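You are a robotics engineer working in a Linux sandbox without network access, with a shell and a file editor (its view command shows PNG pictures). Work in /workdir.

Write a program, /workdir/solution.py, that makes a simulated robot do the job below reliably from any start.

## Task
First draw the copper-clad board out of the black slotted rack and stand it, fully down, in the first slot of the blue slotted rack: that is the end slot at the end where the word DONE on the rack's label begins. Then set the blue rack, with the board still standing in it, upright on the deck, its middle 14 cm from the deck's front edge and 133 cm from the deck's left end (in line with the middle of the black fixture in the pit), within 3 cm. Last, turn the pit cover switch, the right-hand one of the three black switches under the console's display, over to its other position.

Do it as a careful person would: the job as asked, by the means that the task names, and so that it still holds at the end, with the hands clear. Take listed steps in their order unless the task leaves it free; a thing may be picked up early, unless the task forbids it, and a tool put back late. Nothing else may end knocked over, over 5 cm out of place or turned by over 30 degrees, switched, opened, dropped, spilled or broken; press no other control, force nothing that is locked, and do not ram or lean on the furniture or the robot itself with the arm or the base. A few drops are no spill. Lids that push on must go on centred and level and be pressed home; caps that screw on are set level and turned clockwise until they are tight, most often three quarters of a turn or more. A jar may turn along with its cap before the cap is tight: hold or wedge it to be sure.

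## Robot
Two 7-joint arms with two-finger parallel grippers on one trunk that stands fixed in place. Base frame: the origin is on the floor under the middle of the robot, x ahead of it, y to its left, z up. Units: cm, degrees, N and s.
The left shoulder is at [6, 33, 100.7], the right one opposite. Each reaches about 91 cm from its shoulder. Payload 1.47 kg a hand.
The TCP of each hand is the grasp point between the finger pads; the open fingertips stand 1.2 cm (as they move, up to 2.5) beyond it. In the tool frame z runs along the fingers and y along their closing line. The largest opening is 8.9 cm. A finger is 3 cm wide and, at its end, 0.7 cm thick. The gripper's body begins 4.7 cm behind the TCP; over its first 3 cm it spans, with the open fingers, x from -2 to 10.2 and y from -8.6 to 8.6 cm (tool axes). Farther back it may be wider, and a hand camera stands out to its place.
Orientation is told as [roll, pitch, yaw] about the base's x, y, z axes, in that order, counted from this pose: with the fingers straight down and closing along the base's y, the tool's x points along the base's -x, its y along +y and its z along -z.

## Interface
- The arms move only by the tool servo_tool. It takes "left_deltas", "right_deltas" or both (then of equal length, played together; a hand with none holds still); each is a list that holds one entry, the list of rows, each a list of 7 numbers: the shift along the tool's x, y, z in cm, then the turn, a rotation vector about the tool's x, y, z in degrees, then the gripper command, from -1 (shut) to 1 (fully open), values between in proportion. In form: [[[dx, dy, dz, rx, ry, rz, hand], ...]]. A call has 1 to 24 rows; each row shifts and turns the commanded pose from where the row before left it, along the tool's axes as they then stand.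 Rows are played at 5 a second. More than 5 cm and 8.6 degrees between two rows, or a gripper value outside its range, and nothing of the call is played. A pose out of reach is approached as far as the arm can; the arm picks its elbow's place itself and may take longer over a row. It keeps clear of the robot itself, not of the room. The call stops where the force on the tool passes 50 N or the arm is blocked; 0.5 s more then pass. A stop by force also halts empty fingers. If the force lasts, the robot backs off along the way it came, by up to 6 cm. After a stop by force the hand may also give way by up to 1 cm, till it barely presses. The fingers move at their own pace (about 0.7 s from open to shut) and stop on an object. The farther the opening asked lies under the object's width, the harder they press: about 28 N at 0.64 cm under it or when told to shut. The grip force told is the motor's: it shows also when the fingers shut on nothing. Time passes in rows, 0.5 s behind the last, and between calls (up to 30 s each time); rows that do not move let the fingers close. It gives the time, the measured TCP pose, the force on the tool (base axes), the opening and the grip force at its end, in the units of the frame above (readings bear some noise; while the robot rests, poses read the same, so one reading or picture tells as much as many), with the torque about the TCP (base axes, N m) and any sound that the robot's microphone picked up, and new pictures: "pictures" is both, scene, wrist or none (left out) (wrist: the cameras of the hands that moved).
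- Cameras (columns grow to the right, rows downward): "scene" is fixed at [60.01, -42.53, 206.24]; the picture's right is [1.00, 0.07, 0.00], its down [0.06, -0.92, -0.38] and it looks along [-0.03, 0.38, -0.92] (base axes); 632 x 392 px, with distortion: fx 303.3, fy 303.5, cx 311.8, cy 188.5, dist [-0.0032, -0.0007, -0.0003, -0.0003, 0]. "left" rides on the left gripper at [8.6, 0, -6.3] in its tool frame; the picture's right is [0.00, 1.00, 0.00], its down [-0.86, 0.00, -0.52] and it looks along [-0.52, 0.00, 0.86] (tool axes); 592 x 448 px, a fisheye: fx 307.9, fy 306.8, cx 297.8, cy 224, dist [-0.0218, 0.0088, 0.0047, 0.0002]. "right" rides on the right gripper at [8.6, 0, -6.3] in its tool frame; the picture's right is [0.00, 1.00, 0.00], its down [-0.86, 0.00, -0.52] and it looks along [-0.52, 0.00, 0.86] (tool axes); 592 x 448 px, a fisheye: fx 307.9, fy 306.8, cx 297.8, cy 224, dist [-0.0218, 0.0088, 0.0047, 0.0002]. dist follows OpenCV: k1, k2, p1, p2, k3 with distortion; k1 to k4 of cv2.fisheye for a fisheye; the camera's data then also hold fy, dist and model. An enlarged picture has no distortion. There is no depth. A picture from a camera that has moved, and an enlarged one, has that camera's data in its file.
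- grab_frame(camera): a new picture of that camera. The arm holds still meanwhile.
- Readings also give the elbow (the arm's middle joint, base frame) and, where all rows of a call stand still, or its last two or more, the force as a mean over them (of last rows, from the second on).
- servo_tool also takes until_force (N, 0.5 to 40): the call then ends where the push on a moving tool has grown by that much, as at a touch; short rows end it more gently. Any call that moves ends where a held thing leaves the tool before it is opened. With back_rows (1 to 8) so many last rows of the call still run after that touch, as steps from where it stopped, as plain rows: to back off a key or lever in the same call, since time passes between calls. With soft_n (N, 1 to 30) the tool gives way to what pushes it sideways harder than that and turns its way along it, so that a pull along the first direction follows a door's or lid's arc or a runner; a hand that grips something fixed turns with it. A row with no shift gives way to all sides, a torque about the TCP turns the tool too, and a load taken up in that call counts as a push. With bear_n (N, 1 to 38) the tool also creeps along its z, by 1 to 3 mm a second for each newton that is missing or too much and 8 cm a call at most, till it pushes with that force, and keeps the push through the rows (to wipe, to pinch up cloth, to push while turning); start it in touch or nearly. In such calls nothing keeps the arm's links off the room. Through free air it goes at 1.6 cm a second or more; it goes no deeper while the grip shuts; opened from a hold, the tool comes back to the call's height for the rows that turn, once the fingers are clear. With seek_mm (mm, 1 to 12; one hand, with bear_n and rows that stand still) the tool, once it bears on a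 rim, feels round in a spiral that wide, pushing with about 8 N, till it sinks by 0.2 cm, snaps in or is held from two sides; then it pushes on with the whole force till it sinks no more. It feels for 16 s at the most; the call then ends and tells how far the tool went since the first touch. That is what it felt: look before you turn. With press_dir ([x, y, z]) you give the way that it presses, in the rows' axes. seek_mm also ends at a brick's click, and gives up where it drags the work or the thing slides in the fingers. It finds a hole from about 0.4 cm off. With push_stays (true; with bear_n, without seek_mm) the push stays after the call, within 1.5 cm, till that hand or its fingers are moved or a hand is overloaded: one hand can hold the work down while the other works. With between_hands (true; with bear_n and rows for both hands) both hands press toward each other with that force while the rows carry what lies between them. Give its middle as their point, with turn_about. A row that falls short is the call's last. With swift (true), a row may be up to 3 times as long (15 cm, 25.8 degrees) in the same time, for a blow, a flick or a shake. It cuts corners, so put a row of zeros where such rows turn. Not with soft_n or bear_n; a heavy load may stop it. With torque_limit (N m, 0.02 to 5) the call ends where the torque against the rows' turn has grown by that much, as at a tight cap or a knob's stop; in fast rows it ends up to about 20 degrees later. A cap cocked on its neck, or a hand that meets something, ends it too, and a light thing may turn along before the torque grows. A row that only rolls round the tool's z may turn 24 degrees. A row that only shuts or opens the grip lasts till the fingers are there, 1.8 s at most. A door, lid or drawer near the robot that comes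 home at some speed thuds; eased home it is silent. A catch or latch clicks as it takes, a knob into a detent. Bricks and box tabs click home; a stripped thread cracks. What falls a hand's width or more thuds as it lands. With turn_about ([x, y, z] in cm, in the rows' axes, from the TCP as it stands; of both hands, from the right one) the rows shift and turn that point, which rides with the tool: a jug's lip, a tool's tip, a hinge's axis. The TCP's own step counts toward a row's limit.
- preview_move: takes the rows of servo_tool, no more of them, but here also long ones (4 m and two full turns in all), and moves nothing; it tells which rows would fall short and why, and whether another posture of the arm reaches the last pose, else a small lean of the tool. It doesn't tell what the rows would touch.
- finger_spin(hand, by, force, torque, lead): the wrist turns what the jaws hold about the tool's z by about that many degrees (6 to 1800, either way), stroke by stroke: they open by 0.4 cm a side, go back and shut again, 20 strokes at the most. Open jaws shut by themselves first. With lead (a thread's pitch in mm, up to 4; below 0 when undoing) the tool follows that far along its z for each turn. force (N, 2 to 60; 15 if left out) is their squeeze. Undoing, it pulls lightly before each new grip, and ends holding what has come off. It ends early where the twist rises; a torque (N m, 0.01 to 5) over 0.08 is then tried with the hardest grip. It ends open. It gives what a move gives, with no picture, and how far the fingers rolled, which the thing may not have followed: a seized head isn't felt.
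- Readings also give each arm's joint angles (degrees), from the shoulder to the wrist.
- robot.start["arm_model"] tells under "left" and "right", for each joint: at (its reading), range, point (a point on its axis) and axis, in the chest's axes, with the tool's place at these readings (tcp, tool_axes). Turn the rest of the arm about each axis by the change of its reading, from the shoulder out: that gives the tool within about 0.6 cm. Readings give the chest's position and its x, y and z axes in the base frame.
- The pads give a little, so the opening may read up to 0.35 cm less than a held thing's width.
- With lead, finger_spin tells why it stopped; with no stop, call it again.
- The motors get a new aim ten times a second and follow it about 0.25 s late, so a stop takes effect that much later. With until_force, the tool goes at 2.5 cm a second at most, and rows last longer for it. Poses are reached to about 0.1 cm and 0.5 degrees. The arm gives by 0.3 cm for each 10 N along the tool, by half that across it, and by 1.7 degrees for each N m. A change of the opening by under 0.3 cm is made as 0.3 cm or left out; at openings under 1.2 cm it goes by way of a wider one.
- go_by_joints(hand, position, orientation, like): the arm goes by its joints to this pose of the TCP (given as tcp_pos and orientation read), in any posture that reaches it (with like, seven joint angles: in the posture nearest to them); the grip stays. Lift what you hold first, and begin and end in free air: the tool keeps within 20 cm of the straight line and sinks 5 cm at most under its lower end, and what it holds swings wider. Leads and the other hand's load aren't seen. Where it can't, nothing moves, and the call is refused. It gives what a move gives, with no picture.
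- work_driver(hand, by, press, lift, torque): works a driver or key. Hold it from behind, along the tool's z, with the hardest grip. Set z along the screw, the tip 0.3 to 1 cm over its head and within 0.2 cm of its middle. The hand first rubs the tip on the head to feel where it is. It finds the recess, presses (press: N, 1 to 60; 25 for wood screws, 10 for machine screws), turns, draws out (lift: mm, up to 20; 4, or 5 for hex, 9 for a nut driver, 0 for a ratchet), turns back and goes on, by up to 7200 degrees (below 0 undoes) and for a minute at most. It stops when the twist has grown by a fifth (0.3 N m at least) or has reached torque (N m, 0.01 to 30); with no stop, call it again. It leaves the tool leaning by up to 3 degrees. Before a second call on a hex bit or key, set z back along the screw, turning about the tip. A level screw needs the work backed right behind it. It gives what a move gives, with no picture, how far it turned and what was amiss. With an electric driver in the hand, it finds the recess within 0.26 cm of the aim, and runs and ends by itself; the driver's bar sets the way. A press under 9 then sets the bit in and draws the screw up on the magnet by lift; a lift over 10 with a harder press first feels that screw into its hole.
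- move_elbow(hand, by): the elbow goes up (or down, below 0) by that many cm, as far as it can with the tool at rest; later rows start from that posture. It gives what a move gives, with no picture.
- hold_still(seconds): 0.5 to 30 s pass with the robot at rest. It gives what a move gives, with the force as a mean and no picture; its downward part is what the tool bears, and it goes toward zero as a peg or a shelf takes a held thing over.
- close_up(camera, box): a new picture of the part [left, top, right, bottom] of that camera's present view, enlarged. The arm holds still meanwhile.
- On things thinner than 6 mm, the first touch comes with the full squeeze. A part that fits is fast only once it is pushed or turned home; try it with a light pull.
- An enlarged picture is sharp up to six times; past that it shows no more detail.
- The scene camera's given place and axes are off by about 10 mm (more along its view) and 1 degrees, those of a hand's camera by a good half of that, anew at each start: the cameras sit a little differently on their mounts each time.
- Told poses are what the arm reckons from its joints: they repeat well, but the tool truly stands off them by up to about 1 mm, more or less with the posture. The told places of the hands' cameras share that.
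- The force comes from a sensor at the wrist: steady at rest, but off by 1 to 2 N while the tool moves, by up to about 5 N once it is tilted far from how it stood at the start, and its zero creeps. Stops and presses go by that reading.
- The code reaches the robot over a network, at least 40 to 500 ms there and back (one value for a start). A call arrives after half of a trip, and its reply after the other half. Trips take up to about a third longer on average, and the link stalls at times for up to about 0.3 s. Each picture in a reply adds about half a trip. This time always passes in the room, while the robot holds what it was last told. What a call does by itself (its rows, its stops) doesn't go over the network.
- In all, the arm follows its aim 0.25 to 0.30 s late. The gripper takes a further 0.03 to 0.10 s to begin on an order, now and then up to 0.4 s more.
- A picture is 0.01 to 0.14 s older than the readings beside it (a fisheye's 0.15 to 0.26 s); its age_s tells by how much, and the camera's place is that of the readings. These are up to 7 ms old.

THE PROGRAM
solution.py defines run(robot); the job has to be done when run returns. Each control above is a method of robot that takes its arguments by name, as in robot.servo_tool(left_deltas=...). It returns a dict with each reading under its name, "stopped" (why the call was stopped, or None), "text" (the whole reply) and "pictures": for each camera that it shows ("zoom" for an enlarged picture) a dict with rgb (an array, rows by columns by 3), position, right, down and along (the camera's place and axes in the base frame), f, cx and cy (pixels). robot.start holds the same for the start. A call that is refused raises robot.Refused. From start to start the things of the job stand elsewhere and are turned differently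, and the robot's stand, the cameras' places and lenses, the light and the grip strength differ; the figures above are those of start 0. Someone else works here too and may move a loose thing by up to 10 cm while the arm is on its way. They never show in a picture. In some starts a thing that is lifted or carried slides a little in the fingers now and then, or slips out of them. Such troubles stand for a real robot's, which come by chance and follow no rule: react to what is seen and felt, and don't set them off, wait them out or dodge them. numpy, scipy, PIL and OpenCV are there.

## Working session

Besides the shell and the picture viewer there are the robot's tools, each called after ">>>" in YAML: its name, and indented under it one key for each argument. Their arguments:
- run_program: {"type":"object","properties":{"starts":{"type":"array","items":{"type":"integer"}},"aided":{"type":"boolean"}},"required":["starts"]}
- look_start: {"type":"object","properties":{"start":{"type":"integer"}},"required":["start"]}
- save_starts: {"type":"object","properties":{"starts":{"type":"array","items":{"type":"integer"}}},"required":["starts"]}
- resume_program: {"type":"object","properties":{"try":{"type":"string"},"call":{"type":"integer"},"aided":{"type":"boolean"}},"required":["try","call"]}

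Start 0 reads:
time: 0.0
left_tcp_pos: [26.82, 53.76, 125.39]
left_orientation: [0.2, 0.0, -0.3]
left_ft_force: [0.0, 0.0, 0.0]
left_torque: [0.0, 0.0, 0.0]
left_width: 8.87
left_grip_force: 0.1
left_joint angles: [-39.4, -23.5, -3.3, 90.7, -1.6, 112.7, 136.7]
left_elbow: [0.5, 28.89, 129.69]
right_tcp_pos: [36.42, -14.44, 118.94]
right_orientation: [0.0, 0.0, -0.1]
right_ft_force: [0.0, 0.0, 0.0]
right_torque: [0.0, 0.0, 0.0]
right_width: 8.87
right_grip_force: 0.1
right_joint angles: [58.5, -20.2, -19.9, 98.6, -6.8, 100.4, -141.3]
right_elbow: [4.71, -38.61, 129.9]
chest position: [0.0, -0.01, 100.7]
chest axes: [[1.0, -0.0002, 0.0], [0.0002, 1.0, 0.0], [0.0, 0.0, 1.0]]
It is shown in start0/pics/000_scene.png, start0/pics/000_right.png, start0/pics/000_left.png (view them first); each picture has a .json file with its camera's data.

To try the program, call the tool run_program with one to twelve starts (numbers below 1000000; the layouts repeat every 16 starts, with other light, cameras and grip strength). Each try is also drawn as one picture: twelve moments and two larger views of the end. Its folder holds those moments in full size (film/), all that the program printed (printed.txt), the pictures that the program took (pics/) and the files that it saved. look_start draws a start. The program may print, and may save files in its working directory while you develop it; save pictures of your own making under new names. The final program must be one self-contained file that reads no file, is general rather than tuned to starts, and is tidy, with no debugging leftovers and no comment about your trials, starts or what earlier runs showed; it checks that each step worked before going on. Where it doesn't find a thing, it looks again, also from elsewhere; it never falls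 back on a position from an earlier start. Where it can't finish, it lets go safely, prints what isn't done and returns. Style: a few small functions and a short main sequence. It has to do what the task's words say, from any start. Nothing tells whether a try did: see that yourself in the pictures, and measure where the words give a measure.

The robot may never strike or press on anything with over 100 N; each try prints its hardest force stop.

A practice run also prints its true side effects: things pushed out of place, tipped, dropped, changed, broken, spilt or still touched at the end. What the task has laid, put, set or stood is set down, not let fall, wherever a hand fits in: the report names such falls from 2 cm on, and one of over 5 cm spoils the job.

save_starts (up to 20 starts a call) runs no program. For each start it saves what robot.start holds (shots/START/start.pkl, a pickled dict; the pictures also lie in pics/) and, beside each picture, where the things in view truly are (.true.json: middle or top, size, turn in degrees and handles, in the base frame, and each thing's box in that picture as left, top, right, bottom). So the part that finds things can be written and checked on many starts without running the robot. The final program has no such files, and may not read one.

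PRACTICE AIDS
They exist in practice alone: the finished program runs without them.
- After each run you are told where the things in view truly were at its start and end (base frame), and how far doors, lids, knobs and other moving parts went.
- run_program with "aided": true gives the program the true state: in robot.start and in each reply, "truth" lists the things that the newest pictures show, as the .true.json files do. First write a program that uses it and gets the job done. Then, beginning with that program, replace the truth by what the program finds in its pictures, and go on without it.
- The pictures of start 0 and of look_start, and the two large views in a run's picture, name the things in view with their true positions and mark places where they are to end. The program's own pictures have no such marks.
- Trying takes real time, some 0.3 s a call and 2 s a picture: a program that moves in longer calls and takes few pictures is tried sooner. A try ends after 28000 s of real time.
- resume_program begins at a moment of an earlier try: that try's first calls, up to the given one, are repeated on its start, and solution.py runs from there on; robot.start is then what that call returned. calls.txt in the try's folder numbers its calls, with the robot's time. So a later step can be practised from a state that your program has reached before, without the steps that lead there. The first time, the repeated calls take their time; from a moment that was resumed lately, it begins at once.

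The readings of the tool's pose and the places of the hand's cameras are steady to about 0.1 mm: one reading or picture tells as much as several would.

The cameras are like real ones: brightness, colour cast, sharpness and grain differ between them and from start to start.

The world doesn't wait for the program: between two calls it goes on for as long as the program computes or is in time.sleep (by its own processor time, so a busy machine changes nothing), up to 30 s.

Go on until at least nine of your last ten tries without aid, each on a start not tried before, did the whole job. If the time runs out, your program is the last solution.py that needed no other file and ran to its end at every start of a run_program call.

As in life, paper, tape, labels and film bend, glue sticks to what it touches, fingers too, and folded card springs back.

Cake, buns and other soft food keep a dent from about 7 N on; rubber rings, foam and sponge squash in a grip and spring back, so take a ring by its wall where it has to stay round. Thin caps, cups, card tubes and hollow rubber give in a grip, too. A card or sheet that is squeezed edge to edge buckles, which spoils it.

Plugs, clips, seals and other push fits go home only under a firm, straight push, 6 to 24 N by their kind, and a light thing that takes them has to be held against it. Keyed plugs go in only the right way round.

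```bash
cd /workdir; ls -laR . | head -50; cat start0/pics/*.json; nproc; free -g; python3 -c "import cv2,scipy,numpy;print(cv2.__version__,scipy.__version__,numpy.__version__)"
```

```text
.:
total 16
drwxr-xr-x  4 agent agent 4096 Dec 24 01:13 .
drwxr-xr-x 22 root  root  4096 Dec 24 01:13 ..
drwxr-xr-x  2 agent agent 4096 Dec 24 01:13 pics
drwxr-xr-x  3 agent agent 4096 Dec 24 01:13 start0

./pics:
total 8
drwxr-xr-x 2 agent agent 4096 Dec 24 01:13 .
drwxr-xr-x 4 agent agent 4096 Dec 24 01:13 ..

./start0:
total 12
drwxr-xr-x 3 agent agent 4096 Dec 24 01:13 .
drwxr-xr-x 4 agent agent 4096 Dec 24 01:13 ..
drwxr-xr-x 2 agent agent 4096 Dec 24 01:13 pics

./start0/pics:
total 1108
drwxr-xr-x 2 agent agent   4096 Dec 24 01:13 .
drwxr-xr-x 3 agent agent   4096 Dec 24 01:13 ..
-rw-r--r-- 1 agent agent    264 Jan  1  1970 000_left.json
-rw-r--r-- 1 agent agent 395154 Jan  1  1970 000_left.png
-rw-r--r-- 1 agent agent    267 Jan  1  1970 000_right.json
-rw-r--r-- 1 agent agent 348907 Jan  1  1970 000_right.png
-rw-r--r-- 1 agent agent    275 Jan  1  1970 000_scene.json
-rw-r--r-- 1 agent agent 360840 Jan  1  1970 000_scene.png
{"position": [18.25, 53.8, 131.66], "right": [0.0059, 1.0, 0.0023], "down": [0.8559, -0.0062, 0.517], "along": [0.517, -0.001, -0.856], "f": 307.9, "cx": 297.8, "cy": 224.0, "fy": 306.8, "dist": [-0.0218, 0.0088, 0.0047, 0.0002], "model": "fisheye", "age_s": 0.22}{"position": [27.76, -14.4, 125.34], "right": [0.0037, 1.0, -0.0014], "down": [0.856, -0.0023, 0.517], "along": [0.517, -0.0031, -0.856], "f": 307.9, "cx": 297.8, "cy": 224.0, "fy": 306.8, "dist": [-0.0218, 0.0088, 0.0047, 0.0002], "model": "fisheye", "age_s": 0.236}{"position": [60.01, -42.53, 206.24], "right": [0.9978, 0.066, 0.0], "down": [0.061, -0.9222, -0.3819], "along": [-0.0252, 0.3811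, -0.9242], "f": 303.3, "cx": 311.8, "cy": 188.5, "fy": 303.5, "dist": [-0.0032, -0.0007, -0.0003, -0.0003, 0], "model": "radial", "age_s": 0.026}2
               total        used        free      shared  buff/cache   available
Mem:               3           0           3           0           0           3
Swap:              0           0           0
4.12.0 1.16.1 2.3.5
```

View /workdir/start0/pics/000_scene.png

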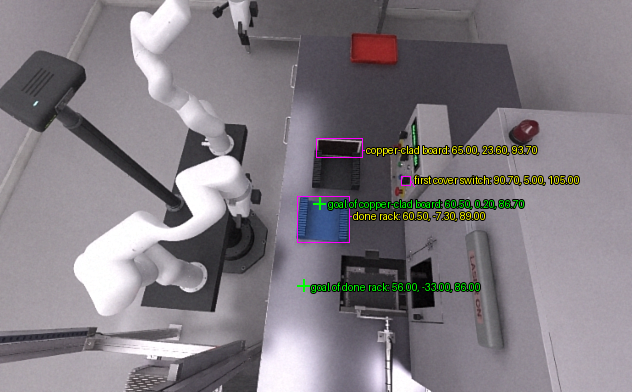

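View /workdir/start0/pics/000_right.png

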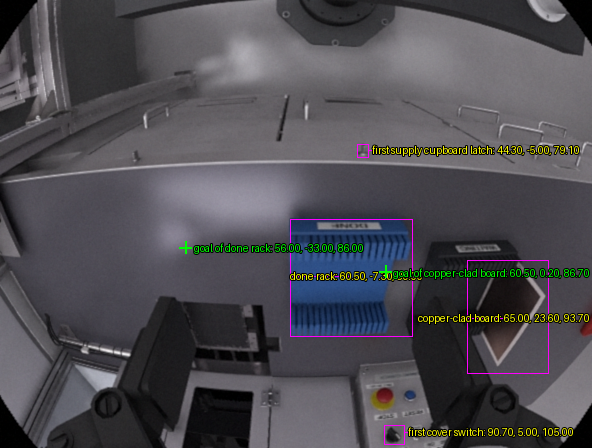

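View /workdir/start0/pics/000_left.png

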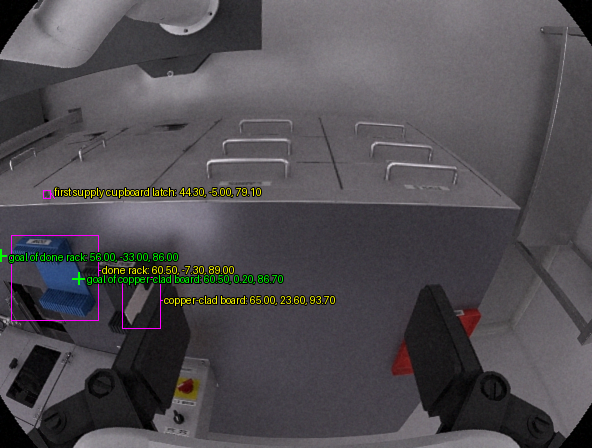

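>>> save_starts:
  starts: [0,1,2,3,4,5,6,7,8,9,10,11,12,13,14,15,16,17,18,19]

```text
shots/0: start.pkl, pics/000_scene.true.json, pics/000_right.true.json, pics/000_left.true.json
shots/1: start.pkl, pics/000_scene.true.json, pics/000_right.true.json, pics/000_left.true.json
shots/2: start.pkl, pics/000_scene.true.json, pics/000_right.true.json, pics/000_left.true.json
shots/3: start.pkl, pics/000_scene.true.json, pics/000_right.true.json, pics/000_left.true.json
shots/4: start.pkl, pics/000_scene.true.json, pics/000_right.true.json, pics/000_left.true.json
shots/5: start.pkl, pics/000_scene.true.json, pics/000_right.true.json, pics/000_left.true.json
shots/6: start.pkl, pics/000_scene.true.json, pics/000_right.true.json, pics/000_left.true.json
shots/7: start.pkl, pics/000_scene.true.json, pics/000_right.true.json, pics/000_left.true.json
shots/8: start.pkl, pics/000_scene.true.json, pics/000_right.true.json, pics/000_left.true.json
shots/9: start.pkl, pics/000_scene.true.json, pics/000_right.true.json, pics/000_left.true.json
shots/10: start.pkl, pics/000_scene.true.json, pics/000_right.true.json, pics/000_left.true.json
shots/11: start.pkl, pics/000_scene.true.json, pics/000_right.true.json, pics/000_left.true.json
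shots/12: start.pkl, pics/000_scene.true.json, pics/000_right.true.json, pics/000_left.true.json
shots/13: start.pkl, pics/000_scene.true.json, pics/000_right.true.json, pics/000_left.true.json
shots/14: start.pkl, pics/000_scene.true.json, pics/000_right.true.json, pics/000_left.true.json
shots/15: start.pkl, pics/000_scene.true.json, pics/000_right.true.json, pics/000_left.true.json
shots/16: start.pkl, pics/000_scene.true.json, pics/000_right.true.json, pics/000_left.true.json
shots/17: start.pkl, pics/000_scene.true.json, pics/000_right.true.json, pics/000_left.true.json
shots/18: start.pkl, pics/000_scene.true.json, pics/000_right.true.json, pics/000_left.true.json
shots/19: start.pkl, pics/000_scene.true.json, pics/000_right.true.json, pics/000_left.true.json
```

```bash
cd /workdir; ls -R shots/0; for f in shots/0/pics/*.true.json; do echo $f; cat $f; echo; done; python3 -c "
import pickle
d=pickle.load(open('shots/0/start.pkl','rb'))
for k,v in d.items():
    if k=='pictures':
        for c,p in v.items(): print(c,{a:(b if a!='rgb' else b.shape) for a,b in p.items()})
    else: print(k,repr(v))
"
```

```text
shots/0:
pics
start.pkl

shots/0/pics:
000_left.json
000_left.png
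000_left.true.json
000_right.json
000_right.png
000_right.true.json
000_scene.json
000_scene.png
000_scene.true.json
shots/0/pics/000_left.true.json
{"time_s": 0.0, "things": [{"name": "copper-clad board", "centre": [65.0, 23.6, 93.7], "size": [13.8, 19.0, 0.1], "yaw": -90.0, "tilt": 89, "foot_top_z": [86.8, 100.6], "box": [122, 277, 160, 328]}, {"name": "first slot of the done rack", "top": [60.5, 0.2, 86.7], "size": [0.3, 19.6], "yaw": -90.0}, {"name": "done rack", "centre": [60.5, -7.3, 89.0], "size": [17.0, 20.6, 6.0], "yaw": -90.0, "tilt": 0, "foot_top_z": [86.0, 92.0], "box": [11, 235, 98, 320]}, {"name": "front deck", "top": [55.0, -30.0, 86.0], "size": [48.0, 22.0], "yaw": -90.0}, {"name": "first cover switch", "centre": [90.7, 5.0, 105.0], "handles": [[90.0, 5.0, 105.0]], "moves": "turns", "axis": [1.0, 0.0, 0.0], "pivot": [92.0, 5.0, 105.0], "now": 0.0, "shut_open": [0.0, 60.0]}, {"name": "first supply cupboard latch", "centre": [44.3, -5.0, 79.1], "handles": [[40.5, -5.0, 82.4]], "moves": "turns", "axis": [1.0, 0.0, 0.0], "pivot": [41.8, -5.0, 82.4], "now": 0.0, "shut_open": [0.0, 90.0], "box": [43, 190, 50, 198]}]}
shots/0/pics/000_right.true.json
{"time_s": 0.0, "things": [{"name": "copper-clad board", "centre": [65.0, 23.6, 93.7], "size": [13.8, 19.0, 0.1], "yaw": -90.0, "tilt": 89, "foot_top_z": [86.8, 100.6], "box": [467, 260, 548, 373]}, {"name": "first slot of the done rack", "top": [60.5, 0.2, 86.7], "size": [0.3, 19.6], "yaw": -90.0}, {"name": "done rack", "centre": [60.5, -7.3, 89.0], "size": [17.0, 20.6, 6.0], "yaw": -90.0, "tilt": 0, "foot_top_z": [86.0, 92.0], "box": [290, 219, 412, 336]}, {"name": "front deck", "top": [55.0, -30.0, 86.0], "size": [48.0, 22.0], "yaw": -90.0}, {"name": "first cover switch", "centre": [90.7, 5.0, 105.0], "handles":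 [[90.0, 5.0, 105.0]], "moves": "turns", "axis": [1.0, 0.0, 0.0], "pivot": [92.0, 5.0, 105.0], "now": 0.0, "shut_open": [0.0, 60.0], "box": [384, 425, 404, 444]}, {"name": "first supply cupboard latch", "centre": [44.3, -5.0, 79.1], "handles": [[40.5, -5.0, 82.4]], "moves": "turns", "axis": [1.0, 0.0, 0.0], "pivot": [41.8, -5.0, 82.4], "now": 0.0, "shut_open": [0.0, 90.0], "box": [357, 144, 368, 157]}]}
shots/0/pics/000_scene.true.json
{"time_s": 0.0, "things": [{"name": "copper-clad board", "centre": [65.0, 23.6, 93.7], "size": [13.8, 19.0, 0.1], "yaw": -90.0, "tilt": 89, "foot_top_z": [86.8, 100.6], "box": [316, 138, 362, 157]}, {"name": "first slot of the done rack", "top": [60.5, 0.2, 86.7], "size": [0.3, 19.6], "yaw": -90.0}, {"name": "done rack", "centre": [60.5, -7.3, 89.0], "size": [17.0, 20.6, 6.0], "yaw": -90.0, "tilt": 0, "foot_top_z": [86.0, 92.0], "box": [297, 196, 349, 242]}, {"name": "front deck", "top": [55.0, -30.0, 86.0], "size": [48.0, 22.0], "yaw": -90.0}, {"name": "first cover switch", "centre": [90.7, 5.0, 105.0], "handles": [[90.0, 5.0, 105.0]], "moves": "turns", "axis": [1.0, 0.0, 0.0], "pivot": [92.0, 5.0, 105.0], "now": 0.0, "shut_open": [0.0, 60.0], "box": [401, 176, 410, 185]}, {"name": "first supply cupboard latch", "centre": [44.3, -5.0, 79.1], "handles": [[40.5, -5.0, 82.4]], "moves": "turns", "axis": [1.0, 0.0, 0.0], "pivot": [41.8, -5.0, 82.4], "now": 0.0, "shut_open": [0.0, 90.0]}]}
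stopped None
text 'time: 0.0\nleft_tcp_pos: [26.82, 53.76, 125.39]\nleft_orientation: [0.2, 0.0, -0.3]\nleft_ft_force: [0.0, 0.0, 0.0]\nleft_torque: [0.0, 0.0, 0.0]\nleft_width: 8.87\nleft_grip_force: 0.1\nleft_joint angles: [-39.4, -23.5, -3.3, 90.7, -1.6, 112.7, 136.7]\nleft_elbow: [0.5, 28.89, 129.69]\nright_tcp_pos: [36.42, -14.44, 118.94]\nright_orientation: [0.0, 0.0, -0.1]\nright_ft_force: [0.0, 0.0, 0.0]\nright_torque: [0.0, 0.0, 0.0]\nright_width: 8.87\nright_grip_force: 0.1\nright_joint angles: [58.5, -20.2, -19.9, 98.6, -6.8, 100.4, -141.3]\nright_elbow: [4.71, -38.61, 129.9]\nchest position: [0.0, -0.01, 100.7]\nchest axes: [[1.0, -0.0002, 0.0], [0.0002, 1.0, 0.0], [0.0, 0.0, 1.0]]'
time 0.0
left_tcp_pos [26.82, 53.76, 125.39]
left_orientation [0.2, 0.0, -0.3]
left_ft_force [0.0, 0.0, 0.0]
left_torque [0.0, 0.0, 0.0]
left_width 8.87
left_grip_force 0.1
left_joint angles [-39.4, -23.5, -3.3, 90.7, -1.6, 112.7, 136.7]
left_elbow [0.5, 28.89, 129.69]
right_tcp_pos [36.42, -14.44, 118.94]
right_orientation [0.0, 0.0, -0.1]
right_ft_force [0.0, 0.0, 0.0]
right_torque [0.0, 0.0, 0.0]
right_width 8.87
right_grip_force 0.1
right_joint angles [58.5, -20.2, -19.9, 98.6, -6.8, 100.4, -141.3]
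right_elbow [4.71, -38.61, 129.9]
chest position [0.0, -0.01, 100.7]
chest axes [[1.0, -0.0002, 0.0], [0.0002, 1.0, 0.0], [0.0, 0.0, 1.0]]
scene {'position': array([ 60.01, -42.53, 206.24]), 'right': array([0.9978, 0.066 , 0.    ]), 'down': array([ 0.061 , -0.9222, -0.3819]), 'along': array([-0.0252,  0.3811, -0.9242]), 'f': 303.3, 'cx': 311.8, 'cy': 188.5, 'fy': 303.5, 'dist': array([-0.0032, -0.0007, -0.0003, -0.0003,  0.    ]), 'model': 'radial', 'age_s': 0.026, 'rgb': (392, 632, 3)}
right {'position': array([ 27.76, -14.4 , 125.34]), 'right': array([ 0.0037,  1.    , -0.0014]), 'down': array([ 0.856 , -0.0023,  0.517 ]), 'along': array([ 0.517 , -0.0031, -0.856 ]), 'f': 307.9, 'cx': 297.8, 'cy': 224.0, 'fy': 306.8, 'dist': array([-0.0218,  0.0088,  0.0047,  0.0002]), 'model': 'fisheye', 'age_s': 0.236, 'rgb': (448, 592, 3)}
left {'position': array([ 18.25,  53.8 , 131.66]), 'right': array([0.0059, 1.    , 0.0023]), 'down': array([ 0.8559, -0.0062,  0.517 ]), 'along': array([ 0.517, -0.001, -0.856]), 'f': 307.9, 'cx': 297.8, 'cy': 224.0, 'fy': 306.8, 'dist': array([-0.0218,  0.0088,  0.0047,  0.0002]), 'model': 'fisheye', 'age_s': 0.22, 'rgb': (448, 592, 3)}
arm_model {'left': {'at': [-39.41, -23.49, -3.29, 90.66, -1.59, 112.71, 136.7], 'range': [[-175.0, 175.0], [-116.0, 118.0], [-175.0, 175.0], [-3.0, 181.0], [-175.0, 175.0], [-95.0, 178.0], [-175.0, 175.0]], 'point': [[6.0, 33.0, 0.0], [6.0, 33.0, 0.0], [-3.02, 25.59, 26.87], [0.5, 28.87, 28.96], [21.28, 48.49, 49.37], [21.28, 48.49, 49.37], [26.82, 53.71, 39.68]], 'axis': [[0.0, 0.0, -1.0], [-0.6349, 0.7726, 0.0], [0.3079, 0.253, -0.9172], [-0.6745, 0.738, -0.0228], [-0.6745, -0.6285, -0.3873], [-0.6825, 0.7309, 0.0027], [0.0008, -0.003, 1.0]], 'slides': [False, False, False, False, False, False, False], 'tcp': [26.81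, 53.75, 24.7], 'tool_axes': [[-1.0, 0.0046, 0.0008], [0.0046, 1.0, 0.003], [-0.0008, 0.003, -1.0]]}, 'right': {'at': [58.53, -20.16, -19.86, 98.64, -6.84, 100.39, -141.32], 'range': [[-175.0, 175.0], [-116.0, 118.0], [-175.0, 175.0], [-3.0, 181.0], [-175.0, 175.0], [-95.0, 178.0], [-175.0, 175.0]], 'point': [[6.0, -33.0, 0.0], [6.0, -33.0, 0.0], [0.73, -41.61, 27.5], [4.67, -38.59, 29.21], [30.51, -19.17, 42.92], [30.51, -19.17, 42.92], [36.45, -14.44, 33.22]], 'axis': [[0.0, 0.0, 1.0], [-0.8529, 0.522, 0.0], [-0.1799, -0.294, 0.9387], [-0.6357, 0.763, 0.1171], [0.7692, 0.6133, 0.1795], [-0.6234, 0.7819, 0.0], [-0.0006, -0.0005, -1.0]], 'slides': [False, False, False, False, False, False, False], 'tcp': [36.44, -14.44, 18.24], 'tool_axes': [[-1.0, 0.002, 0.0006], [0.002, 1.0, -0.0005], [-0.0006, -0.0005, -1.0]]}}
```

```bash
cd /workdir; python3 -c "
import pickle,json
for s in range(20):
    d=pickle.load(open(f'shots/{s}/start.pkl','rb'))
    T={}
    for c in ['scene','left','right']:
        for t in json.load(open(f'shots/{s}/pics/000_{c}.true.json'))['things']: T[t['name']]=t
    print('==',s,d['left_tcp_pos'],d['left_orientation'],d['right_tcp_pos'],d['right_orientation'],d['chest position'],d['pictures']['scene']['position'],d['pictures']['scene']['along'],d['pictures']['scene']['f'],d['pictures']['left']['f'],d['pictures']['scene']['rgb'].shape,d['pictures']['left']['rgb'].shape)
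    for n,t in T.items():
        print('   ',n,{k:v for k,v in t.items() if k not in('name','box','moves')})
"
python3 -c "
import cv2,numpy as np
ims=[cv2.imread(f'/workdir/shots/{s}/pics/000_scene.png') for s in range(18)]
for k in range(3):
    a=ims[6*k:6*k+6]
    cv2.imwrite(f'/tmp/m{k}.png',np.vstack([np.hstack(a[i:i+2]) for i in (0,2,4)]))
"
```

```text
== 0 [26.82, 53.76, 125.39] [0.2, 0.0, -0.3] [36.42, -14.44, 118.94] [0.0, 0.0, -0.1] [0.0, -0.01, 100.7] [ 60.01 -42.53 206.24] [-0.0252  0.3811 -0.9242] 303.3 307.9 (392, 632, 3) (448, 592, 3)
    copper-clad board {'centre': [65.0, 23.6, 93.7], 'size': [13.8, 19.0, 0.1], 'yaw': -90.0, 'tilt': 89, 'foot_top_z': [86.8, 100.6]}
    first slot of the done rack {'top': [60.5, 0.2, 86.7], 'size': [0.3, 19.6], 'yaw': -90.0}
    done rack {'centre': [60.5, -7.3, 89.0], 'size': [17.0, 20.6, 6.0], 'yaw': -90.0, 'tilt': 0, 'foot_top_z': [86.0, 92.0]}
    front deck {'top': [55.0, -30.0, 86.0], 'size': [48.0, 22.0], 'yaw': -90.0}
    first cover switch {'centre': [90.7, 5.0, 105.0], 'handles': [[90.0, 5.0, 105.0]], 'axis': [1.0, 0.0, 0.0], 'pivot': [92.0, 5.0, 105.0], 'now': 0.0, 'shut_open': [0.0, 60.0]}
    first supply cupboard latch {'centre': [44.3, -5.0, 79.1], 'handles': [[40.5, -5.0, 82.4]], 'axis': [1.0, 0.0, 0.0], 'pivot': [41.8, -5.0, 82.4], 'now': 0.0, 'shut_open': [0.0, 90.0]}
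== 1 [36.02, 15.53, 125.5] [-0.1, 0.0, 0.1] [37.12, -12.35, 120.34] [0.0, 0.1, 0.0] [-0.01, -0.0, 100.69] [ 76.39 -30.15 192.74] [-0.2651  0.2175 -0.9394] 396.7 307.9 (392, 632, 3) (448, 592, 3)
    copper-clad board {'centre': [60.0, 23.6, 93.7], 'size': [13.8, 19.0, 0.1], 'yaw': -90.0, 'tilt': 89, 'foot_top_z': [86.8, 100.6]}
    first slot of the done rack {'top': [56.2, -3.9, 86.7], 'size': [0.3, 19.6], 'yaw': -90.0}
    done rack {'centre': [56.2, -11.4, 89.0], 'size': [17.0, 20.6, 6.0], 'yaw': -90.0, 'tilt': 0, 'foot_top_z': [86.0, 92.0]}
    front deck {'top': [50.0, -30.0, 86.0], 'size': [48.0, 22.0], 'yaw': -90.0}
    first cover switch {'centre': [85.7, 5.0, 105.0], 'handles': [[85.0, 5.0, 105.0]], 'axis': [1.0, 0.0, 0.0], 'pivot': [87.0, 5.0, 105.0], 'now': 0.0, 'shut_open': [0.0, 60.0]}
    first supply cupboard latch {'centre': [39.3, -5.0, 79.1], 'handles': [[35.5, -5.0, 82.4]], 'axis': [1.0, 0.0, 0.0], 'pivot': [36.8, -5.0, 82.4], 'now': 0.0, 'shut_open': [0.0, 90.0]}
    waiting rack {'centre': [60.0, 16.0, 89.0], 'size': [17.0, 20.6, 6.0], 'yaw': -90.0, 'tilt': 0, 'foot_top_z': [86.0, 92.0]}
== 2 [35.55, 16.47, 123.13] [-0.1, -0.1, -0.1] [29.2, -13.17, 128.84] [0.0, 0.0, -0.1] [-0.0, 0.0, 100.71] [ 84.83 -40.49 225.31] [-0.2493  0.2299 -0.9408] 536.3 307.9 (392, 632, 3) (448, 592, 3)
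    copper-clad board {'centre': [60.0, 23.6, 93.7], 'size': [13.8, 19.0, 0.1], 'yaw': -90.0, 'tilt': 89, 'foot_top_z': [86.8, 100.6]}
    first slot of the done rack {'top': [57.6, -2.7, 86.7], 'size': [0.3, 19.6], 'yaw': -90.0}
    done rack {'centre': [57.6, -10.2, 89.0], 'size': [17.0, 20.6, 6.0], 'yaw': -90.0, 'tilt': 0, 'foot_top_z': [86.0, 92.0]}
    front deck {'top': [50.0, -30.0, 86.0], 'size': [48.0, 22.0], 'yaw': -90.0}
    first cover switch {'centre': [85.7, 5.0, 105.0], 'handles': [[85.0, 5.0, 105.0]], 'axis': [1.0, 0.0, 0.0], 'pivot': [87.0, 5.0, 105.0], 'now': 0.0, 'shut_open': [0.0, 60.0]}
    waiting rack {'centre': [60.0, 16.0, 89.0], 'size': [17.0, 20.6, 6.0], 'yaw': -90.0, 'tilt': 0, 'foot_top_z': [86.0, 92.0]}
== 3 [36.2, 14.87, 123.11] [0.0, -0.1, -0.1] [30.18, -10.83, 127.37] [0.0, 0.0, 0.0] [0.02, 0.02, 100.72] [ 76.91   3.75 191.84] [-0.2581 -0.1029 -0.9606] 396.8 307.9 (392, 632, 3) (448, 592, 3)
    copper-clad board {'centre': [60.0, 23.6, 93.7], 'size': [13.8, 19.0, 0.1], 'yaw': -90.0, 'tilt': 89, 'foot_top_z': [86.8, 100.6]}
    first slot of the done rack {'top': [58.4, 1.2, 86.7], 'size': [0.3, 19.6], 'yaw': -90.0}
    done rack {'centre': [58.4, -6.3, 89.0], 'size': [17.0, 20.6, 6.0], 'yaw': -90.0, 'tilt': 0, 'foot_top_z': [86.0, 92.0]}
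    front deck {'top': [50.0, -30.0, 86.0], 'size': [48.0, 22.0], 'yaw': -90.0}
    first cover switch {'centre': [85.7, 5.0, 105.0], 'handles': [[85.0, 5.0, 105.0]], 'axis': [1.0, 0.0, 0.0], 'pivot': [87.0, 5.0, 105.0], 'now': 0.0, 'shut_open': [0.0, 60.0]}
    waiting rack {'centre': [60.0, 16.0, 89.0], 'size': [17.0, 20.6, 6.0], 'yaw': -90.0, 'tilt': 0, 'foot_top_z': [86.0, 92.0]}
== 4 [30.59, 9.41, 124.64] [0.0, 0.0, 0.0] [33.6, -20.1, 126.09] [0.0, -0.1, -0.1] [-0.02, 0.0, 100.69] [ 65.34 -25.99 196.36] [-0.1672  0.1416 -0.9757] 393.5 307.9 (392, 632, 3) (448, 592, 3)
    copper-clad board {'centre': [60.0, 18.6, 93.7], 'size': [13.8, 19.0, 0.1], 'yaw': -90.0, 'tilt': 89, 'foot_top_z': [86.8, 100.6]}
    first slot of the done rack {'top': [55.2, -5.7, 86.7], 'size': [0.3, 19.6], 'yaw': -90.0}
    done rack {'centre': [55.2, -13.2, 89.0], 'size': [17.0, 20.6, 6.0], 'yaw': -90.0, 'tilt': 0, 'foot_top_z': [86.0, 92.0]}
    front deck {'top': [50.0, -35.0, 86.0], 'size': [48.0, 22.0], 'yaw': -90.0}
    first cover switch {'centre': [85.7, 0.0, 105.0], 'handles': [[85.0, 0.0, 105.0]], 'axis': [1.0, 0.0, 0.0], 'pivot': [87.0, 0.0, 105.0], 'now': 0.0, 'shut_open': [0.0, 60.0]}
== 5 [36.14, 15.0, 118.68] [0.0, 0.0, 0.0] [30.71, -9.15, 127.77] [0.0, 0.0, 0.0] [0.01, 0.01, 100.71] [ 60.9   19.52 188.82] [-0.1948 -0.25   -0.9485] 393.7 307.9 (392, 632, 3) (448, 592, 3)
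    copper-clad board {'centre': [55.0, 23.6, 93.7], 'size': [13.8, 19.0, 0.1], 'yaw': -90.0, 'tilt': 89, 'foot_top_z': [86.8, 100.6]}
    first slot of the done rack {'top': [53.4, 1.1, 86.7], 'size': [0.3, 19.6], 'yaw': -90.0}
    done rack {'centre': [53.4, -6.4, 89.0], 'size': [17.0, 20.6, 6.0], 'yaw': -90.0, 'tilt': 0, 'foot_top_z': [86.0, 92.0]}
    front deck {'top': [45.0, -30.0, 86.0], 'size': [48.0, 22.0], 'yaw': -90.0}
    first cover switch {'centre': [80.7, 5.0, 105.0], 'handles': [[80.0, 5.0, 105.0]], 'axis': [1.0, 0.0, 0.0], 'pivot': [82.0, 5.0, 105.0], 'now': 0.0, 'shut_open': [0.0, 60.0]}
    waiting rack {'centre': [55.0, 16.0, 89.0], 'size': [17.0, 20.6, 6.0], 'yaw': -90.0, 'tilt': 0, 'foot_top_z': [86.0, 92.0]}
    first supply cupboard latch {'centre': [34.3, -5.0, 79.1], 'handles': [[30.5, -5.0, 82.4]], 'axis': [1.0, 0.0, 0.0], 'pivot': [31.8, -5.0, 82.4], 'now': 0.0, 'shut_open': [0.0, 90.0]}
== 6 [36.1, 15.22, 119.44] [0.0, -0.1, 0.1] [36.45, -14.41, 120.44] [-0.1, 0.0, -0.1] [0.0, -0.01, 100.7] [ 73.33  -2.01 193.74] [-0.212  -0.0497 -0.976 ] 406.1 307.9 (392, 632, 3) (448, 592, 3)
    copper-clad board {'centre': [60.0, 23.6, 93.7], 'size': [13.8, 19.0, 0.1], 'yaw': -90.0, 'tilt': 89, 'foot_top_z': [86.8, 100.6]}
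    first slot of the done rack {'top': [57.1, -1.5, 86.7], 'size': [0.3, 19.6], 'yaw': -90.0}
    done rack {'centre': [57.1, -9.0, 89.0], 'size': [17.0, 20.6, 6.0], 'yaw': -90.0, 'tilt': 0, 'foot_top_z': [86.0, 92.0]}
    front deck {'top': [50.0, -30.0, 86.0], 'size': [48.0, 22.0], 'yaw': -90.0}
    first cover switch {'centre': [85.7, 5.0, 105.0], 'handles': [[85.0, 5.0, 105.0]], 'axis': [1.0, 0.0, 0.0], 'pivot': [87.0, 5.0, 105.0], 'now': 0.0, 'shut_open': [0.0, 60.0]}
    waiting rack {'centre': [60.0, 16.0, 89.0], 'size': [17.0, 20.6, 6.0], 'yaw': -90.0, 'tilt': 0, 'foot_top_z': [86.0, 92.0]}
    first supply cupboard latch {'centre': [39.3, -5.0, 79.1], 'handles': [[35.5, -5.0, 82.4]], 'axis': [1.0, 0.0, 0.0], 'pivot': [36.8, -5.0, 82.4], 'now': 0.0, 'shut_open': [0.0, 90.0]}
== 7 [34.7, 18.23, 124.7] [0.0, 0.0, 0.1] [38.3, -8.16, 121.26] [0.0, 0.0, 0.0] [0.01, 0.0, 100.7] [ 58.67 -29.36 194.31] [-0.0576  0.2256 -0.9725] 364.1 307.9 (392, 632, 3) (448, 592, 3)
    copper-clad board {'centre': [60.0, 28.6, 93.7], 'size': [13.8, 19.0, 0.1], 'yaw': -90.0, 'tilt': 89, 'foot_top_z': [86.8, 100.6]}
    first slot of the done rack {'top': [57.8, 6.1, 86.7], 'size': [0.3, 19.6], 'yaw': -90.0}
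    done rack {'centre': [57.8, -1.4, 89.0], 'size': [17.0, 20.6, 6.0], 'yaw': -90.0, 'tilt': 0, 'foot_top_z': [86.0, 92.0]}
    front deck {'top': [50.0, -25.0, 86.0], 'size': [48.0, 22.0], 'yaw': -90.0}
    first cover switch {'centre': [85.7, 10.0, 105.0], 'handles': [[85.0, 10.0, 105.0]], 'axis': [1.0, 0.0, 0.0], 'pivot': [87.0, 10.0, 105.0], 'now': 0.0, 'shut_open': [0.0, 60.0]}
    first supply cupboard latch {'centre': [39.3, 0.0, 79.1], 'handles': [[35.5, 0.0, 82.4]], 'axis': [1.0, 0.0, 0.0], 'pivot': [36.8, 0.0, 82.4], 'now': 0.0, 'shut_open': [0.0, 90.0]}
    waiting rack {'centre': [60.0, 21.0, 89.0], 'size': [17.0, 20.6, 6.0], 'yaw': -90.0, 'tilt': 0, 'foot_top_z': [86.0, 92.0]}
== 8 [36.98, 12.8, 121.59] [0.0, 0.0, 0.0] [36.55, -14.04, 122.18] [0.0, 0.0, 0.0] [-0.0, 0.01, 100.71] [ 85.03 -12.86 189.93] [-0.3584 -0.0074 -0.9335] 481.5 307.9 (392, 632, 3) (448, 592, 3)
    copper-clad board {'centre': [55.0, 18.6, 93.7], 'size': [13.8, 19.0, 0.1], 'yaw': -90.0, 'tilt': 89, 'foot_top_z': [86.8, 100.6]}
    first slot of the done rack {'top': [51.3, -3.0, 86.7], 'size': [0.3, 19.6], 'yaw': -90.0}
    done rack {'centre': [51.3, -10.5, 89.0], 'size': [17.0, 20.6, 6.0], 'yaw': -90.0, 'tilt': 0, 'foot_top_z': [86.0, 92.0]}
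    front deck {'top': [45.0, -35.0, 86.0], 'size': [48.0, 22.0], 'yaw': -90.0}
    first cover switch {'centre': [80.7, 0.0, 105.0], 'handles': [[80.0, 0.0, 105.0]], 'axis': [1.0, 0.0, 0.0], 'pivot': [82.0, 0.0, 105.0], 'now': 0.0, 'shut_open': [0.0, 60.0]}
    waiting rack {'centre': [55.0, 11.0, 89.0], 'size': [17.0, 20.6, 6.0], 'yaw': -90.0, 'tilt': 0, 'foot_top_z': [86.0, 92.0]}
    first supply cupboard latch {'centre': [34.3, -10.0, 79.1], 'handles': [[30.5, -10.0, 82.4]], 'axis': [1.0, 0.0, 0.0], 'pivot': [31.8, -10.0, 82.4], 'now': 0.0, 'shut_open': [0.0, 90.0]}
== 9 [28.81, 14.08, 127.34] [-0.1, 0.0, 0.0] [29.21, -13.22, 127.03] [0.0, -0.1, 0.0] [-0.01, 0.01, 100.7] [ 60.24 -29.1  195.26] [-0.0821  0.202  -0.9759] 348.5 307.9 (392, 632, 3) (448, 592, 3)
    copper-clad board {'centre': [60.0, 23.6, 93.7], 'size': [13.8, 19.0, 0.1], 'yaw': -90.0, 'tilt': 89, 'foot_top_z': [86.8, 100.6]}
    first slot of the done rack {'top': [55.4, -0.4, 86.7], 'size': [0.3, 19.6], 'yaw': -90.0}
    done rack {'centre': [55.4, -7.9, 89.0], 'size': [17.0, 20.6, 6.0], 'yaw': -90.0, 'tilt': 0, 'foot_top_z': [86.0, 92.0]}
    front deck {'top': [50.0, -30.0, 86.0], 'size': [48.0, 22.0], 'yaw': -90.0}
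    first cover switch {'centre': [85.7, 5.0, 105.0], 'handles': [[85.0, 5.0, 105.0]], 'axis': [1.0, 0.0, 0.0], 'pivot': [87.0, 5.0, 105.0], 'now': 0.0, 'shut_open': [0.0, 60.0]}
== 10 [30.58, 9.62, 127.77] [0.0, -0.1, 0.0] [36.26, -14.69, 122.27] [-0.1, 0.0, 0.0] [-0.01, -0.0, 100.7] [ 88.32 -28.76 190.83] [-0.4203  0.18   -0.8894] 435.0 307.9 (392, 632, 3) (448, 592, 3)
    copper-clad board {'centre': [60.0, 18.6, 93.7], 'size': [13.8, 19.0, 0.1], 'yaw': -90.0, 'tilt': 89, 'foot_top_z': [86.8, 100.6]}
    first slot of the done rack {'top': [55.7, -12.2, 86.7], 'size': [0.3, 19.6], 'yaw': -90.0}
    done rack {'centre': [55.7, -19.7, 89.0], 'size': [17.0, 20.6, 6.0], 'yaw': -90.0, 'tilt': 0, 'foot_top_z': [86.0, 92.0]}
    front deck {'top': [50.0, -35.0, 86.0], 'size': [48.0, 22.0], 'yaw': -90.0}
    first cover switch {'centre': [85.7, 0.0, 105.0], 'handles': [[85.0, 0.0, 105.0]], 'axis': [1.0, 0.0, 0.0], 'pivot': [87.0, 0.0, 105.0], 'now': 0.0, 'shut_open': [0.0, 60.0]}
    first supply cupboard latch {'centre': [39.3, -10.0, 79.1], 'handles': [[35.5, -10.0, 82.4]], 'axis': [1.0, 0.0, 0.0], 'pivot': [36.8, -10.0, 82.4], 'now': 0.0, 'shut_open': [0.0, 90.0]}
== 11 [37.72, 10.42, 121.11] [0.0, 0.0, 0.0] [33.19, -20.74, 118.98] [0.1, 0.1, -0.1] [0.01, -0.01, 100.7] [ 31.56 -44.29 191.65] [ 0.1367  0.3255 -0.9356] 375.4 307.9 (392, 632, 3) (448, 592, 3)
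    copper-clad board {'centre': [55.0, 18.6, 93.7], 'size': [13.8, 19.0, 0.1], 'yaw': -90.0, 'tilt': 89, 'foot_top_z': [86.8, 100.6]}
    first slot of the done rack {'top': [52.7, -12.1, 86.7], 'size': [0.3, 19.6], 'yaw': -90.0}
    done rack {'centre': [52.7, -19.6, 89.0], 'size': [17.0, 20.6, 6.0], 'yaw': -90.0, 'tilt': 0, 'foot_top_z': [86.0, 92.0]}
    front deck {'top': [45.0, -35.0, 86.0], 'size': [48.0, 22.0], 'yaw': -90.0}
    first cover switch {'centre': [80.7, 0.0, 105.0], 'handles': [[80.0, 0.0, 105.0]], 'axis': [1.0, 0.0, 0.0], 'pivot': [82.0, 0.0, 105.0], 'now': 0.0, 'shut_open': [0.0, 60.0]}
    waiting rack {'centre': [55.0, 11.0, 89.0], 'size': [17.0, 20.6, 6.0], 'yaw': -90.0, 'tilt': 0, 'foot_top_z': [86.0, 92.0]}
    first supply cupboard latch {'centre': [34.3, -10.0, 79.1], 'handles': [[30.5, -10.0, 82.4]], 'axis': [1.0, 0.0, 0.0], 'pivot': [31.8, -10.0, 82.4], 'now': 0.0, 'shut_open': [0.0, 90.0]}
== 12 [31.44, 63.94, 119.28] [0.0, 0.0, 0.0] [37.75, -10.2, 122.22] [0.0, 0.0, 0.1] [0.01, -0.02, 100.71] [ 60.58  33.35 208.57] [-0.1156 -0.283  -0.9521] 536.3 307.9 (392, 632, 3) (448, 592, 3)
    copper-clad board {'centre': [55.0, 28.6, 93.7], 'size': [13.8, 19.0, 0.1], 'yaw': -90.0, 'tilt': 89, 'foot_top_z': [86.8, 100.6]}
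    first slot of the done rack {'top': [51.9, 6.2, 86.7], 'size': [0.3, 19.6], 'yaw': -90.0}
    done rack {'centre': [51.9, -1.3, 89.0], 'size': [17.0, 20.6, 6.0], 'yaw': -90.0, 'tilt': 0, 'foot_top_z': [86.0, 92.0]}
    front deck {'top': [45.0, -25.0, 86.0], 'size': [48.0, 22.0], 'yaw': -90.0}
    first cover switch {'centre': [80.7, 10.0, 105.0], 'handles': [[80.0, 10.0, 105.0]], 'axis': [1.0, 0.0, 0.0], 'pivot': [82.0, 10.0, 105.0], 'now': 0.0, 'shut_open': [0.0, 60.0]}
    first supply cupboard latch {'centre': [34.3, 0.0, 79.1], 'handles': [[30.5, 0.0, 82.4]], 'axis': [1.0, 0.0, 0.0], 'pivot': [31.8, 0.0, 82.4], 'now': 0.0, 'shut_open': [0.0, 90.0]}
== 13 [29.65, 12.14, 128.04] [-0.1, 0.0, 0.0] [37.19, -12.26, 123.11] [0.0, 0.0, 0.0] [0.02, -0.02, 100.69] [ 71.54 -31.16 193.59] [-0.2209  0.2341 -0.9468] 363.7 307.9 (392, 632, 3) (448, 592, 3)
    copper-clad board {'centre': [60.0, 23.6, 93.7], 'size': [13.8, 19.0, 0.1], 'yaw': -90.0, 'tilt': 89, 'foot_top_z': [86.8, 100.6]}
    first slot of the done rack {'top': [55.7, 1.8, 86.7], 'size': [0.3, 19.6], 'yaw': -90.0}
    done rack {'centre': [55.7, -5.7, 89.0], 'size': [17.0, 20.6, 6.0], 'yaw': -90.0, 'tilt': 0, 'foot_top_z': [86.0, 92.0]}
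    front deck {'top': [50.0, -30.0, 86.0], 'size': [48.0, 22.0], 'yaw': -90.0}
    first cover switch {'centre': [85.7, 5.0, 105.0], 'handles': [[85.0, 5.0, 105.0]], 'axis': [1.0, 0.0, 0.0], 'pivot': [87.0, 5.0, 105.0], 'now': 0.0, 'shut_open': [0.0, 60.0]}
    first supply cupboard latch {'centre': [39.3, -5.0, 79.1], 'handles': [[35.5, -5.0, 82.4]], 'axis': [1.0, 0.0, 0.0], 'pivot': [36.8, -5.0, 82.4], 'now': 0.0, 'shut_open': [0.0, 90.0]}
== 14 [35.53, 16.57, 122.74] [0.0, 0.0, 0.0] [34.72, -17.97, 126.33] [-0.1, -0.1, 0.1] [-0.01, -0.0, 100.7] [ 70.2   -3.86 194.91] [-0.177  -0.0276 -0.9838] 416.3 307.9 (392, 632, 3) (448, 592, 3)
    copper-clad board {'centre': [60.0, 23.6, 93.7], 'size': [13.8, 19.0, 0.1], 'yaw': -90.0, 'tilt': 89, 'foot_top_z': [86.8, 100.6]}
    first slot of the done rack {'top': [54.3, -9.7, 86.7], 'size': [0.3, 19.6], 'yaw': -90.0}
    done rack {'centre': [54.3, -17.2, 89.0], 'size': [17.0, 20.6, 6.0], 'yaw': -90.0, 'tilt': 0, 'foot_top_z': [86.0, 92.0]}
    front deck {'top': [50.0, -30.0, 86.0], 'size': [48.0, 22.0], 'yaw': -90.0}
    first cover switch {'centre': [85.7, 5.0, 105.0], 'handles': [[85.0, 5.0, 105.0]], 'axis': [1.0, 0.0, 0.0], 'pivot': [87.0, 5.0, 105.0], 'now': 0.0, 'shut_open': [0.0, 60.0]}
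    waiting rack {'centre': [60.0, 16.0, 89.0], 'size': [17.0, 20.6, 6.0], 'yaw': -90.0, 'tilt': 0, 'foot_top_z': [86.0, 92.0]}
== 15 [30.02, 11.21, 127.54] [0.0, 0.0, 0.0] [34.1, -19.29, 120.6] [-0.1, 0.0, 0.0] [-0.0, -0.0, 100.7] [ 86.36 -34.52 190.38] [-0.3801  0.2412 -0.8929] 388.3 307.9 (392, 632, 3) (448, 592, 3)
    copper-clad board {'centre': [60.0, 18.6, 93.7], 'size': [13.8, 19.0, 0.1], 'yaw': -90.0, 'tilt': 89, 'foot_top_z': [86.8, 100.6]}
    first slot of the done rack {'top': [56.7, -6.4, 86.7], 'size': [0.3, 19.6], 'yaw': -90.0}
    done rack {'centre': [56.7, -13.9, 89.0], 'size': [17.0, 20.6, 6.0], 'yaw': -90.0, 'tilt': 0, 'foot_top_z': [86.0, 92.0]}
    front deck {'top': [50.0, -35.0, 86.0], 'size': [48.0, 22.0], 'yaw': -90.0}
    first cover switch {'centre': [85.7, 0.0, 105.0], 'handles': [[85.0, 0.0, 105.0]], 'axis': [1.0, 0.0, 0.0], 'pivot': [87.0, 0.0, 105.0], 'now': 0.0, 'shut_open': [0.0, 60.0]}
    first supply cupboard latch {'centre': [39.3, -10.0, 79.1], 'handles': [[35.5, -10.0, 82.4]], 'axis': [1.0, 0.0, 0.0], 'pivot': [36.8, -10.0, 82.4], 'now': 0.0, 'shut_open': [0.0, 90.0]}
== 16 [33.86, 19.71, 122.6] [0.0, 0.0, 0.0] [29.8, -11.89, 126.66] [0.0, 0.0, 0.0] [0.0, -0.0, 100.71] [ 62.68 -34.49 195.38] [-0.052   0.2403 -0.9693] 347.0 307.9 (392, 632, 3) (448, 592, 3)
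    copper-clad board {'centre': [65.0, 23.6, 93.7], 'size': [13.8, 19.0, 0.1], 'yaw': -90.0, 'tilt': 89, 'foot_top_z': [86.8, 100.6]}
    first slot of the done rack {'top': [60.5, 0.2, 86.7], 'size': [0.3, 19.6], 'yaw': -90.0}
    done rack {'centre': [60.5, -7.3, 89.0], 'size': [17.0, 20.6, 6.0], 'yaw': -90.0, 'tilt': 0, 'foot_top_z': [86.0, 92.0]}
    front deck {'top': [55.0, -30.0, 86.0], 'size': [48.0, 22.0], 'yaw': -90.0}
    first cover switch {'centre': [90.7, 5.0, 105.0], 'handles': [[90.0, 5.0, 105.0]], 'axis': [1.0, 0.0, 0.0], 'pivot': [92.0, 5.0, 105.0], 'now': 0.0, 'shut_open': [0.0, 60.0]}
== 17 [37.18, 12.31, 119.61] [0.0, 0.0, 0.0] [28.79, -14.05, 127.61] [0.0, 0.0, 0.0] [0.01, -0.01, 100.69] [ 91.57 -42.39 223.01] [-0.2985  0.2449 -0.9225] 536.3 307.9 (392, 632, 3) (448, 592, 3)
    copper-clad board {'centre': [60.0, 23.6, 93.7], 'size': [13.8, 19.0, 0.1], 'yaw': -90.0, 'tilt': 89, 'foot_top_z': [86.8, 100.6]}
    first slot of the done rack {'top': [56.2, -3.9, 86.7], 'size': [0.3, 19.6], 'yaw': -90.0}
    done rack {'centre': [56.2, -11.4, 89.0], 'size': [17.0, 20.6, 6.0], 'yaw': -90.0, 'tilt': 0, 'foot_top_z': [86.0, 92.0]}
    front deck {'top': [50.0, -30.0, 86.0], 'size': [48.0, 22.0], 'yaw': -90.0}
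    first cover switch {'centre': [85.7, 5.0, 105.0], 'handles': [[85.0, 5.0, 105.0]], 'axis': [1.0, 0.0, 0.0], 'pivot': [87.0, 5.0, 105.0], 'now': 0.0, 'shut_open': [0.0, 60.0]}
    waiting rack {'centre': [60.0, 16.0, 89.0], 'size': [17.0, 20.6, 6.0], 'yaw': -90.0, 'tilt': 0, 'foot_top_z': [86.0, 92.0]}
    first supply cupboard latch {'centre': [39.3, -5.0, 79.1], 'handles': [[35.5, -5.0, 82.4]], 'axis': [1.0, 0.0, 0.0], 'pivot': [36.8, -5.0, 82.4], 'now': 0.0, 'shut_open': [0.0, 90.0]}
== 18 [34.0, 19.45, 127.14] [0.0, 0.0, 0.0] [36.56, -14.08, 123.32] [-0.1, 0.1, 0.0] [0.01, 0.0, 100.7] [ 81.15 -28.61 191.89] [-0.3311  0.2249 -0.9164] 386.6 307.9 (392, 632, 3) (448, 592, 3)
    copper-clad board {'centre': [60.0, 23.6, 93.7], 'size': [13.8, 19.0, 0.1], 'yaw': -90.0, 'tilt': 89, 'foot_top_z': [86.8, 100.6]}
    first slot of the done rack {'top': [57.6, -2.7, 86.7], 'size': [0.3, 19.6], 'yaw': -90.0}
    done rack {'centre': [57.6, -10.2, 89.0], 'size': [17.0, 20.6, 6.0], 'yaw': -90.0, 'tilt': 0, 'foot_top_z': [86.0, 92.0]}
    front deck {'top': [50.0, -30.0, 86.0], 'size': [48.0, 22.0], 'yaw': -90.0}
    first cover switch {'centre': [85.7, 5.0, 105.0], 'handles': [[85.0, 5.0, 105.0]], 'axis': [1.0, 0.0, 0.0], 'pivot': [87.0, 5.0, 105.0], 'now': 0.0, 'shut_open': [0.0, 60.0]}
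== 19 [29.39, 12.78, 128.67] [0.0, 0.0, 0.0] [29.77, -11.78, 127.63] [0.0, 0.0, 0.0] [0.01, 0.01, 100.71] [ 78.63  -9.95 193.34] [-0.2924  0.0195 -0.9561] 414.2 307.9 (392, 632, 3) (448, 592, 3)
    copper-clad board {'centre': [60.0, 23.6, 93.7], 'size': [13.8, 19.0, 0.1], 'yaw': -90.0, 'tilt': 89, 'foot_top_z': [86.8, 100.6]}
    first slot of the done rack {'top': [58.4, 1.2, 86.7], 'size': [0.3, 19.6], 'yaw': -90.0}
    done rack {'centre': [58.4, -6.3, 89.0], 'size': [17.0, 20.6, 6.0], 'yaw': -90.0, 'tilt': 0, 'foot_top_z': [86.0, 92.0]}
    front deck {'top': [50.0, -30.0, 86.0], 'size': [48.0, 22.0], 'yaw': -90.0}
    first cover switch {'centre': [85.7, 5.0, 105.0], 'handles': [[85.0, 5.0, 105.0]], 'axis': [1.0, 0.0, 0.0], 'pivot': [87.0, 5.0, 105.0], 'now': 0.0, 'shut_open': [0.0, 60.0]}
```

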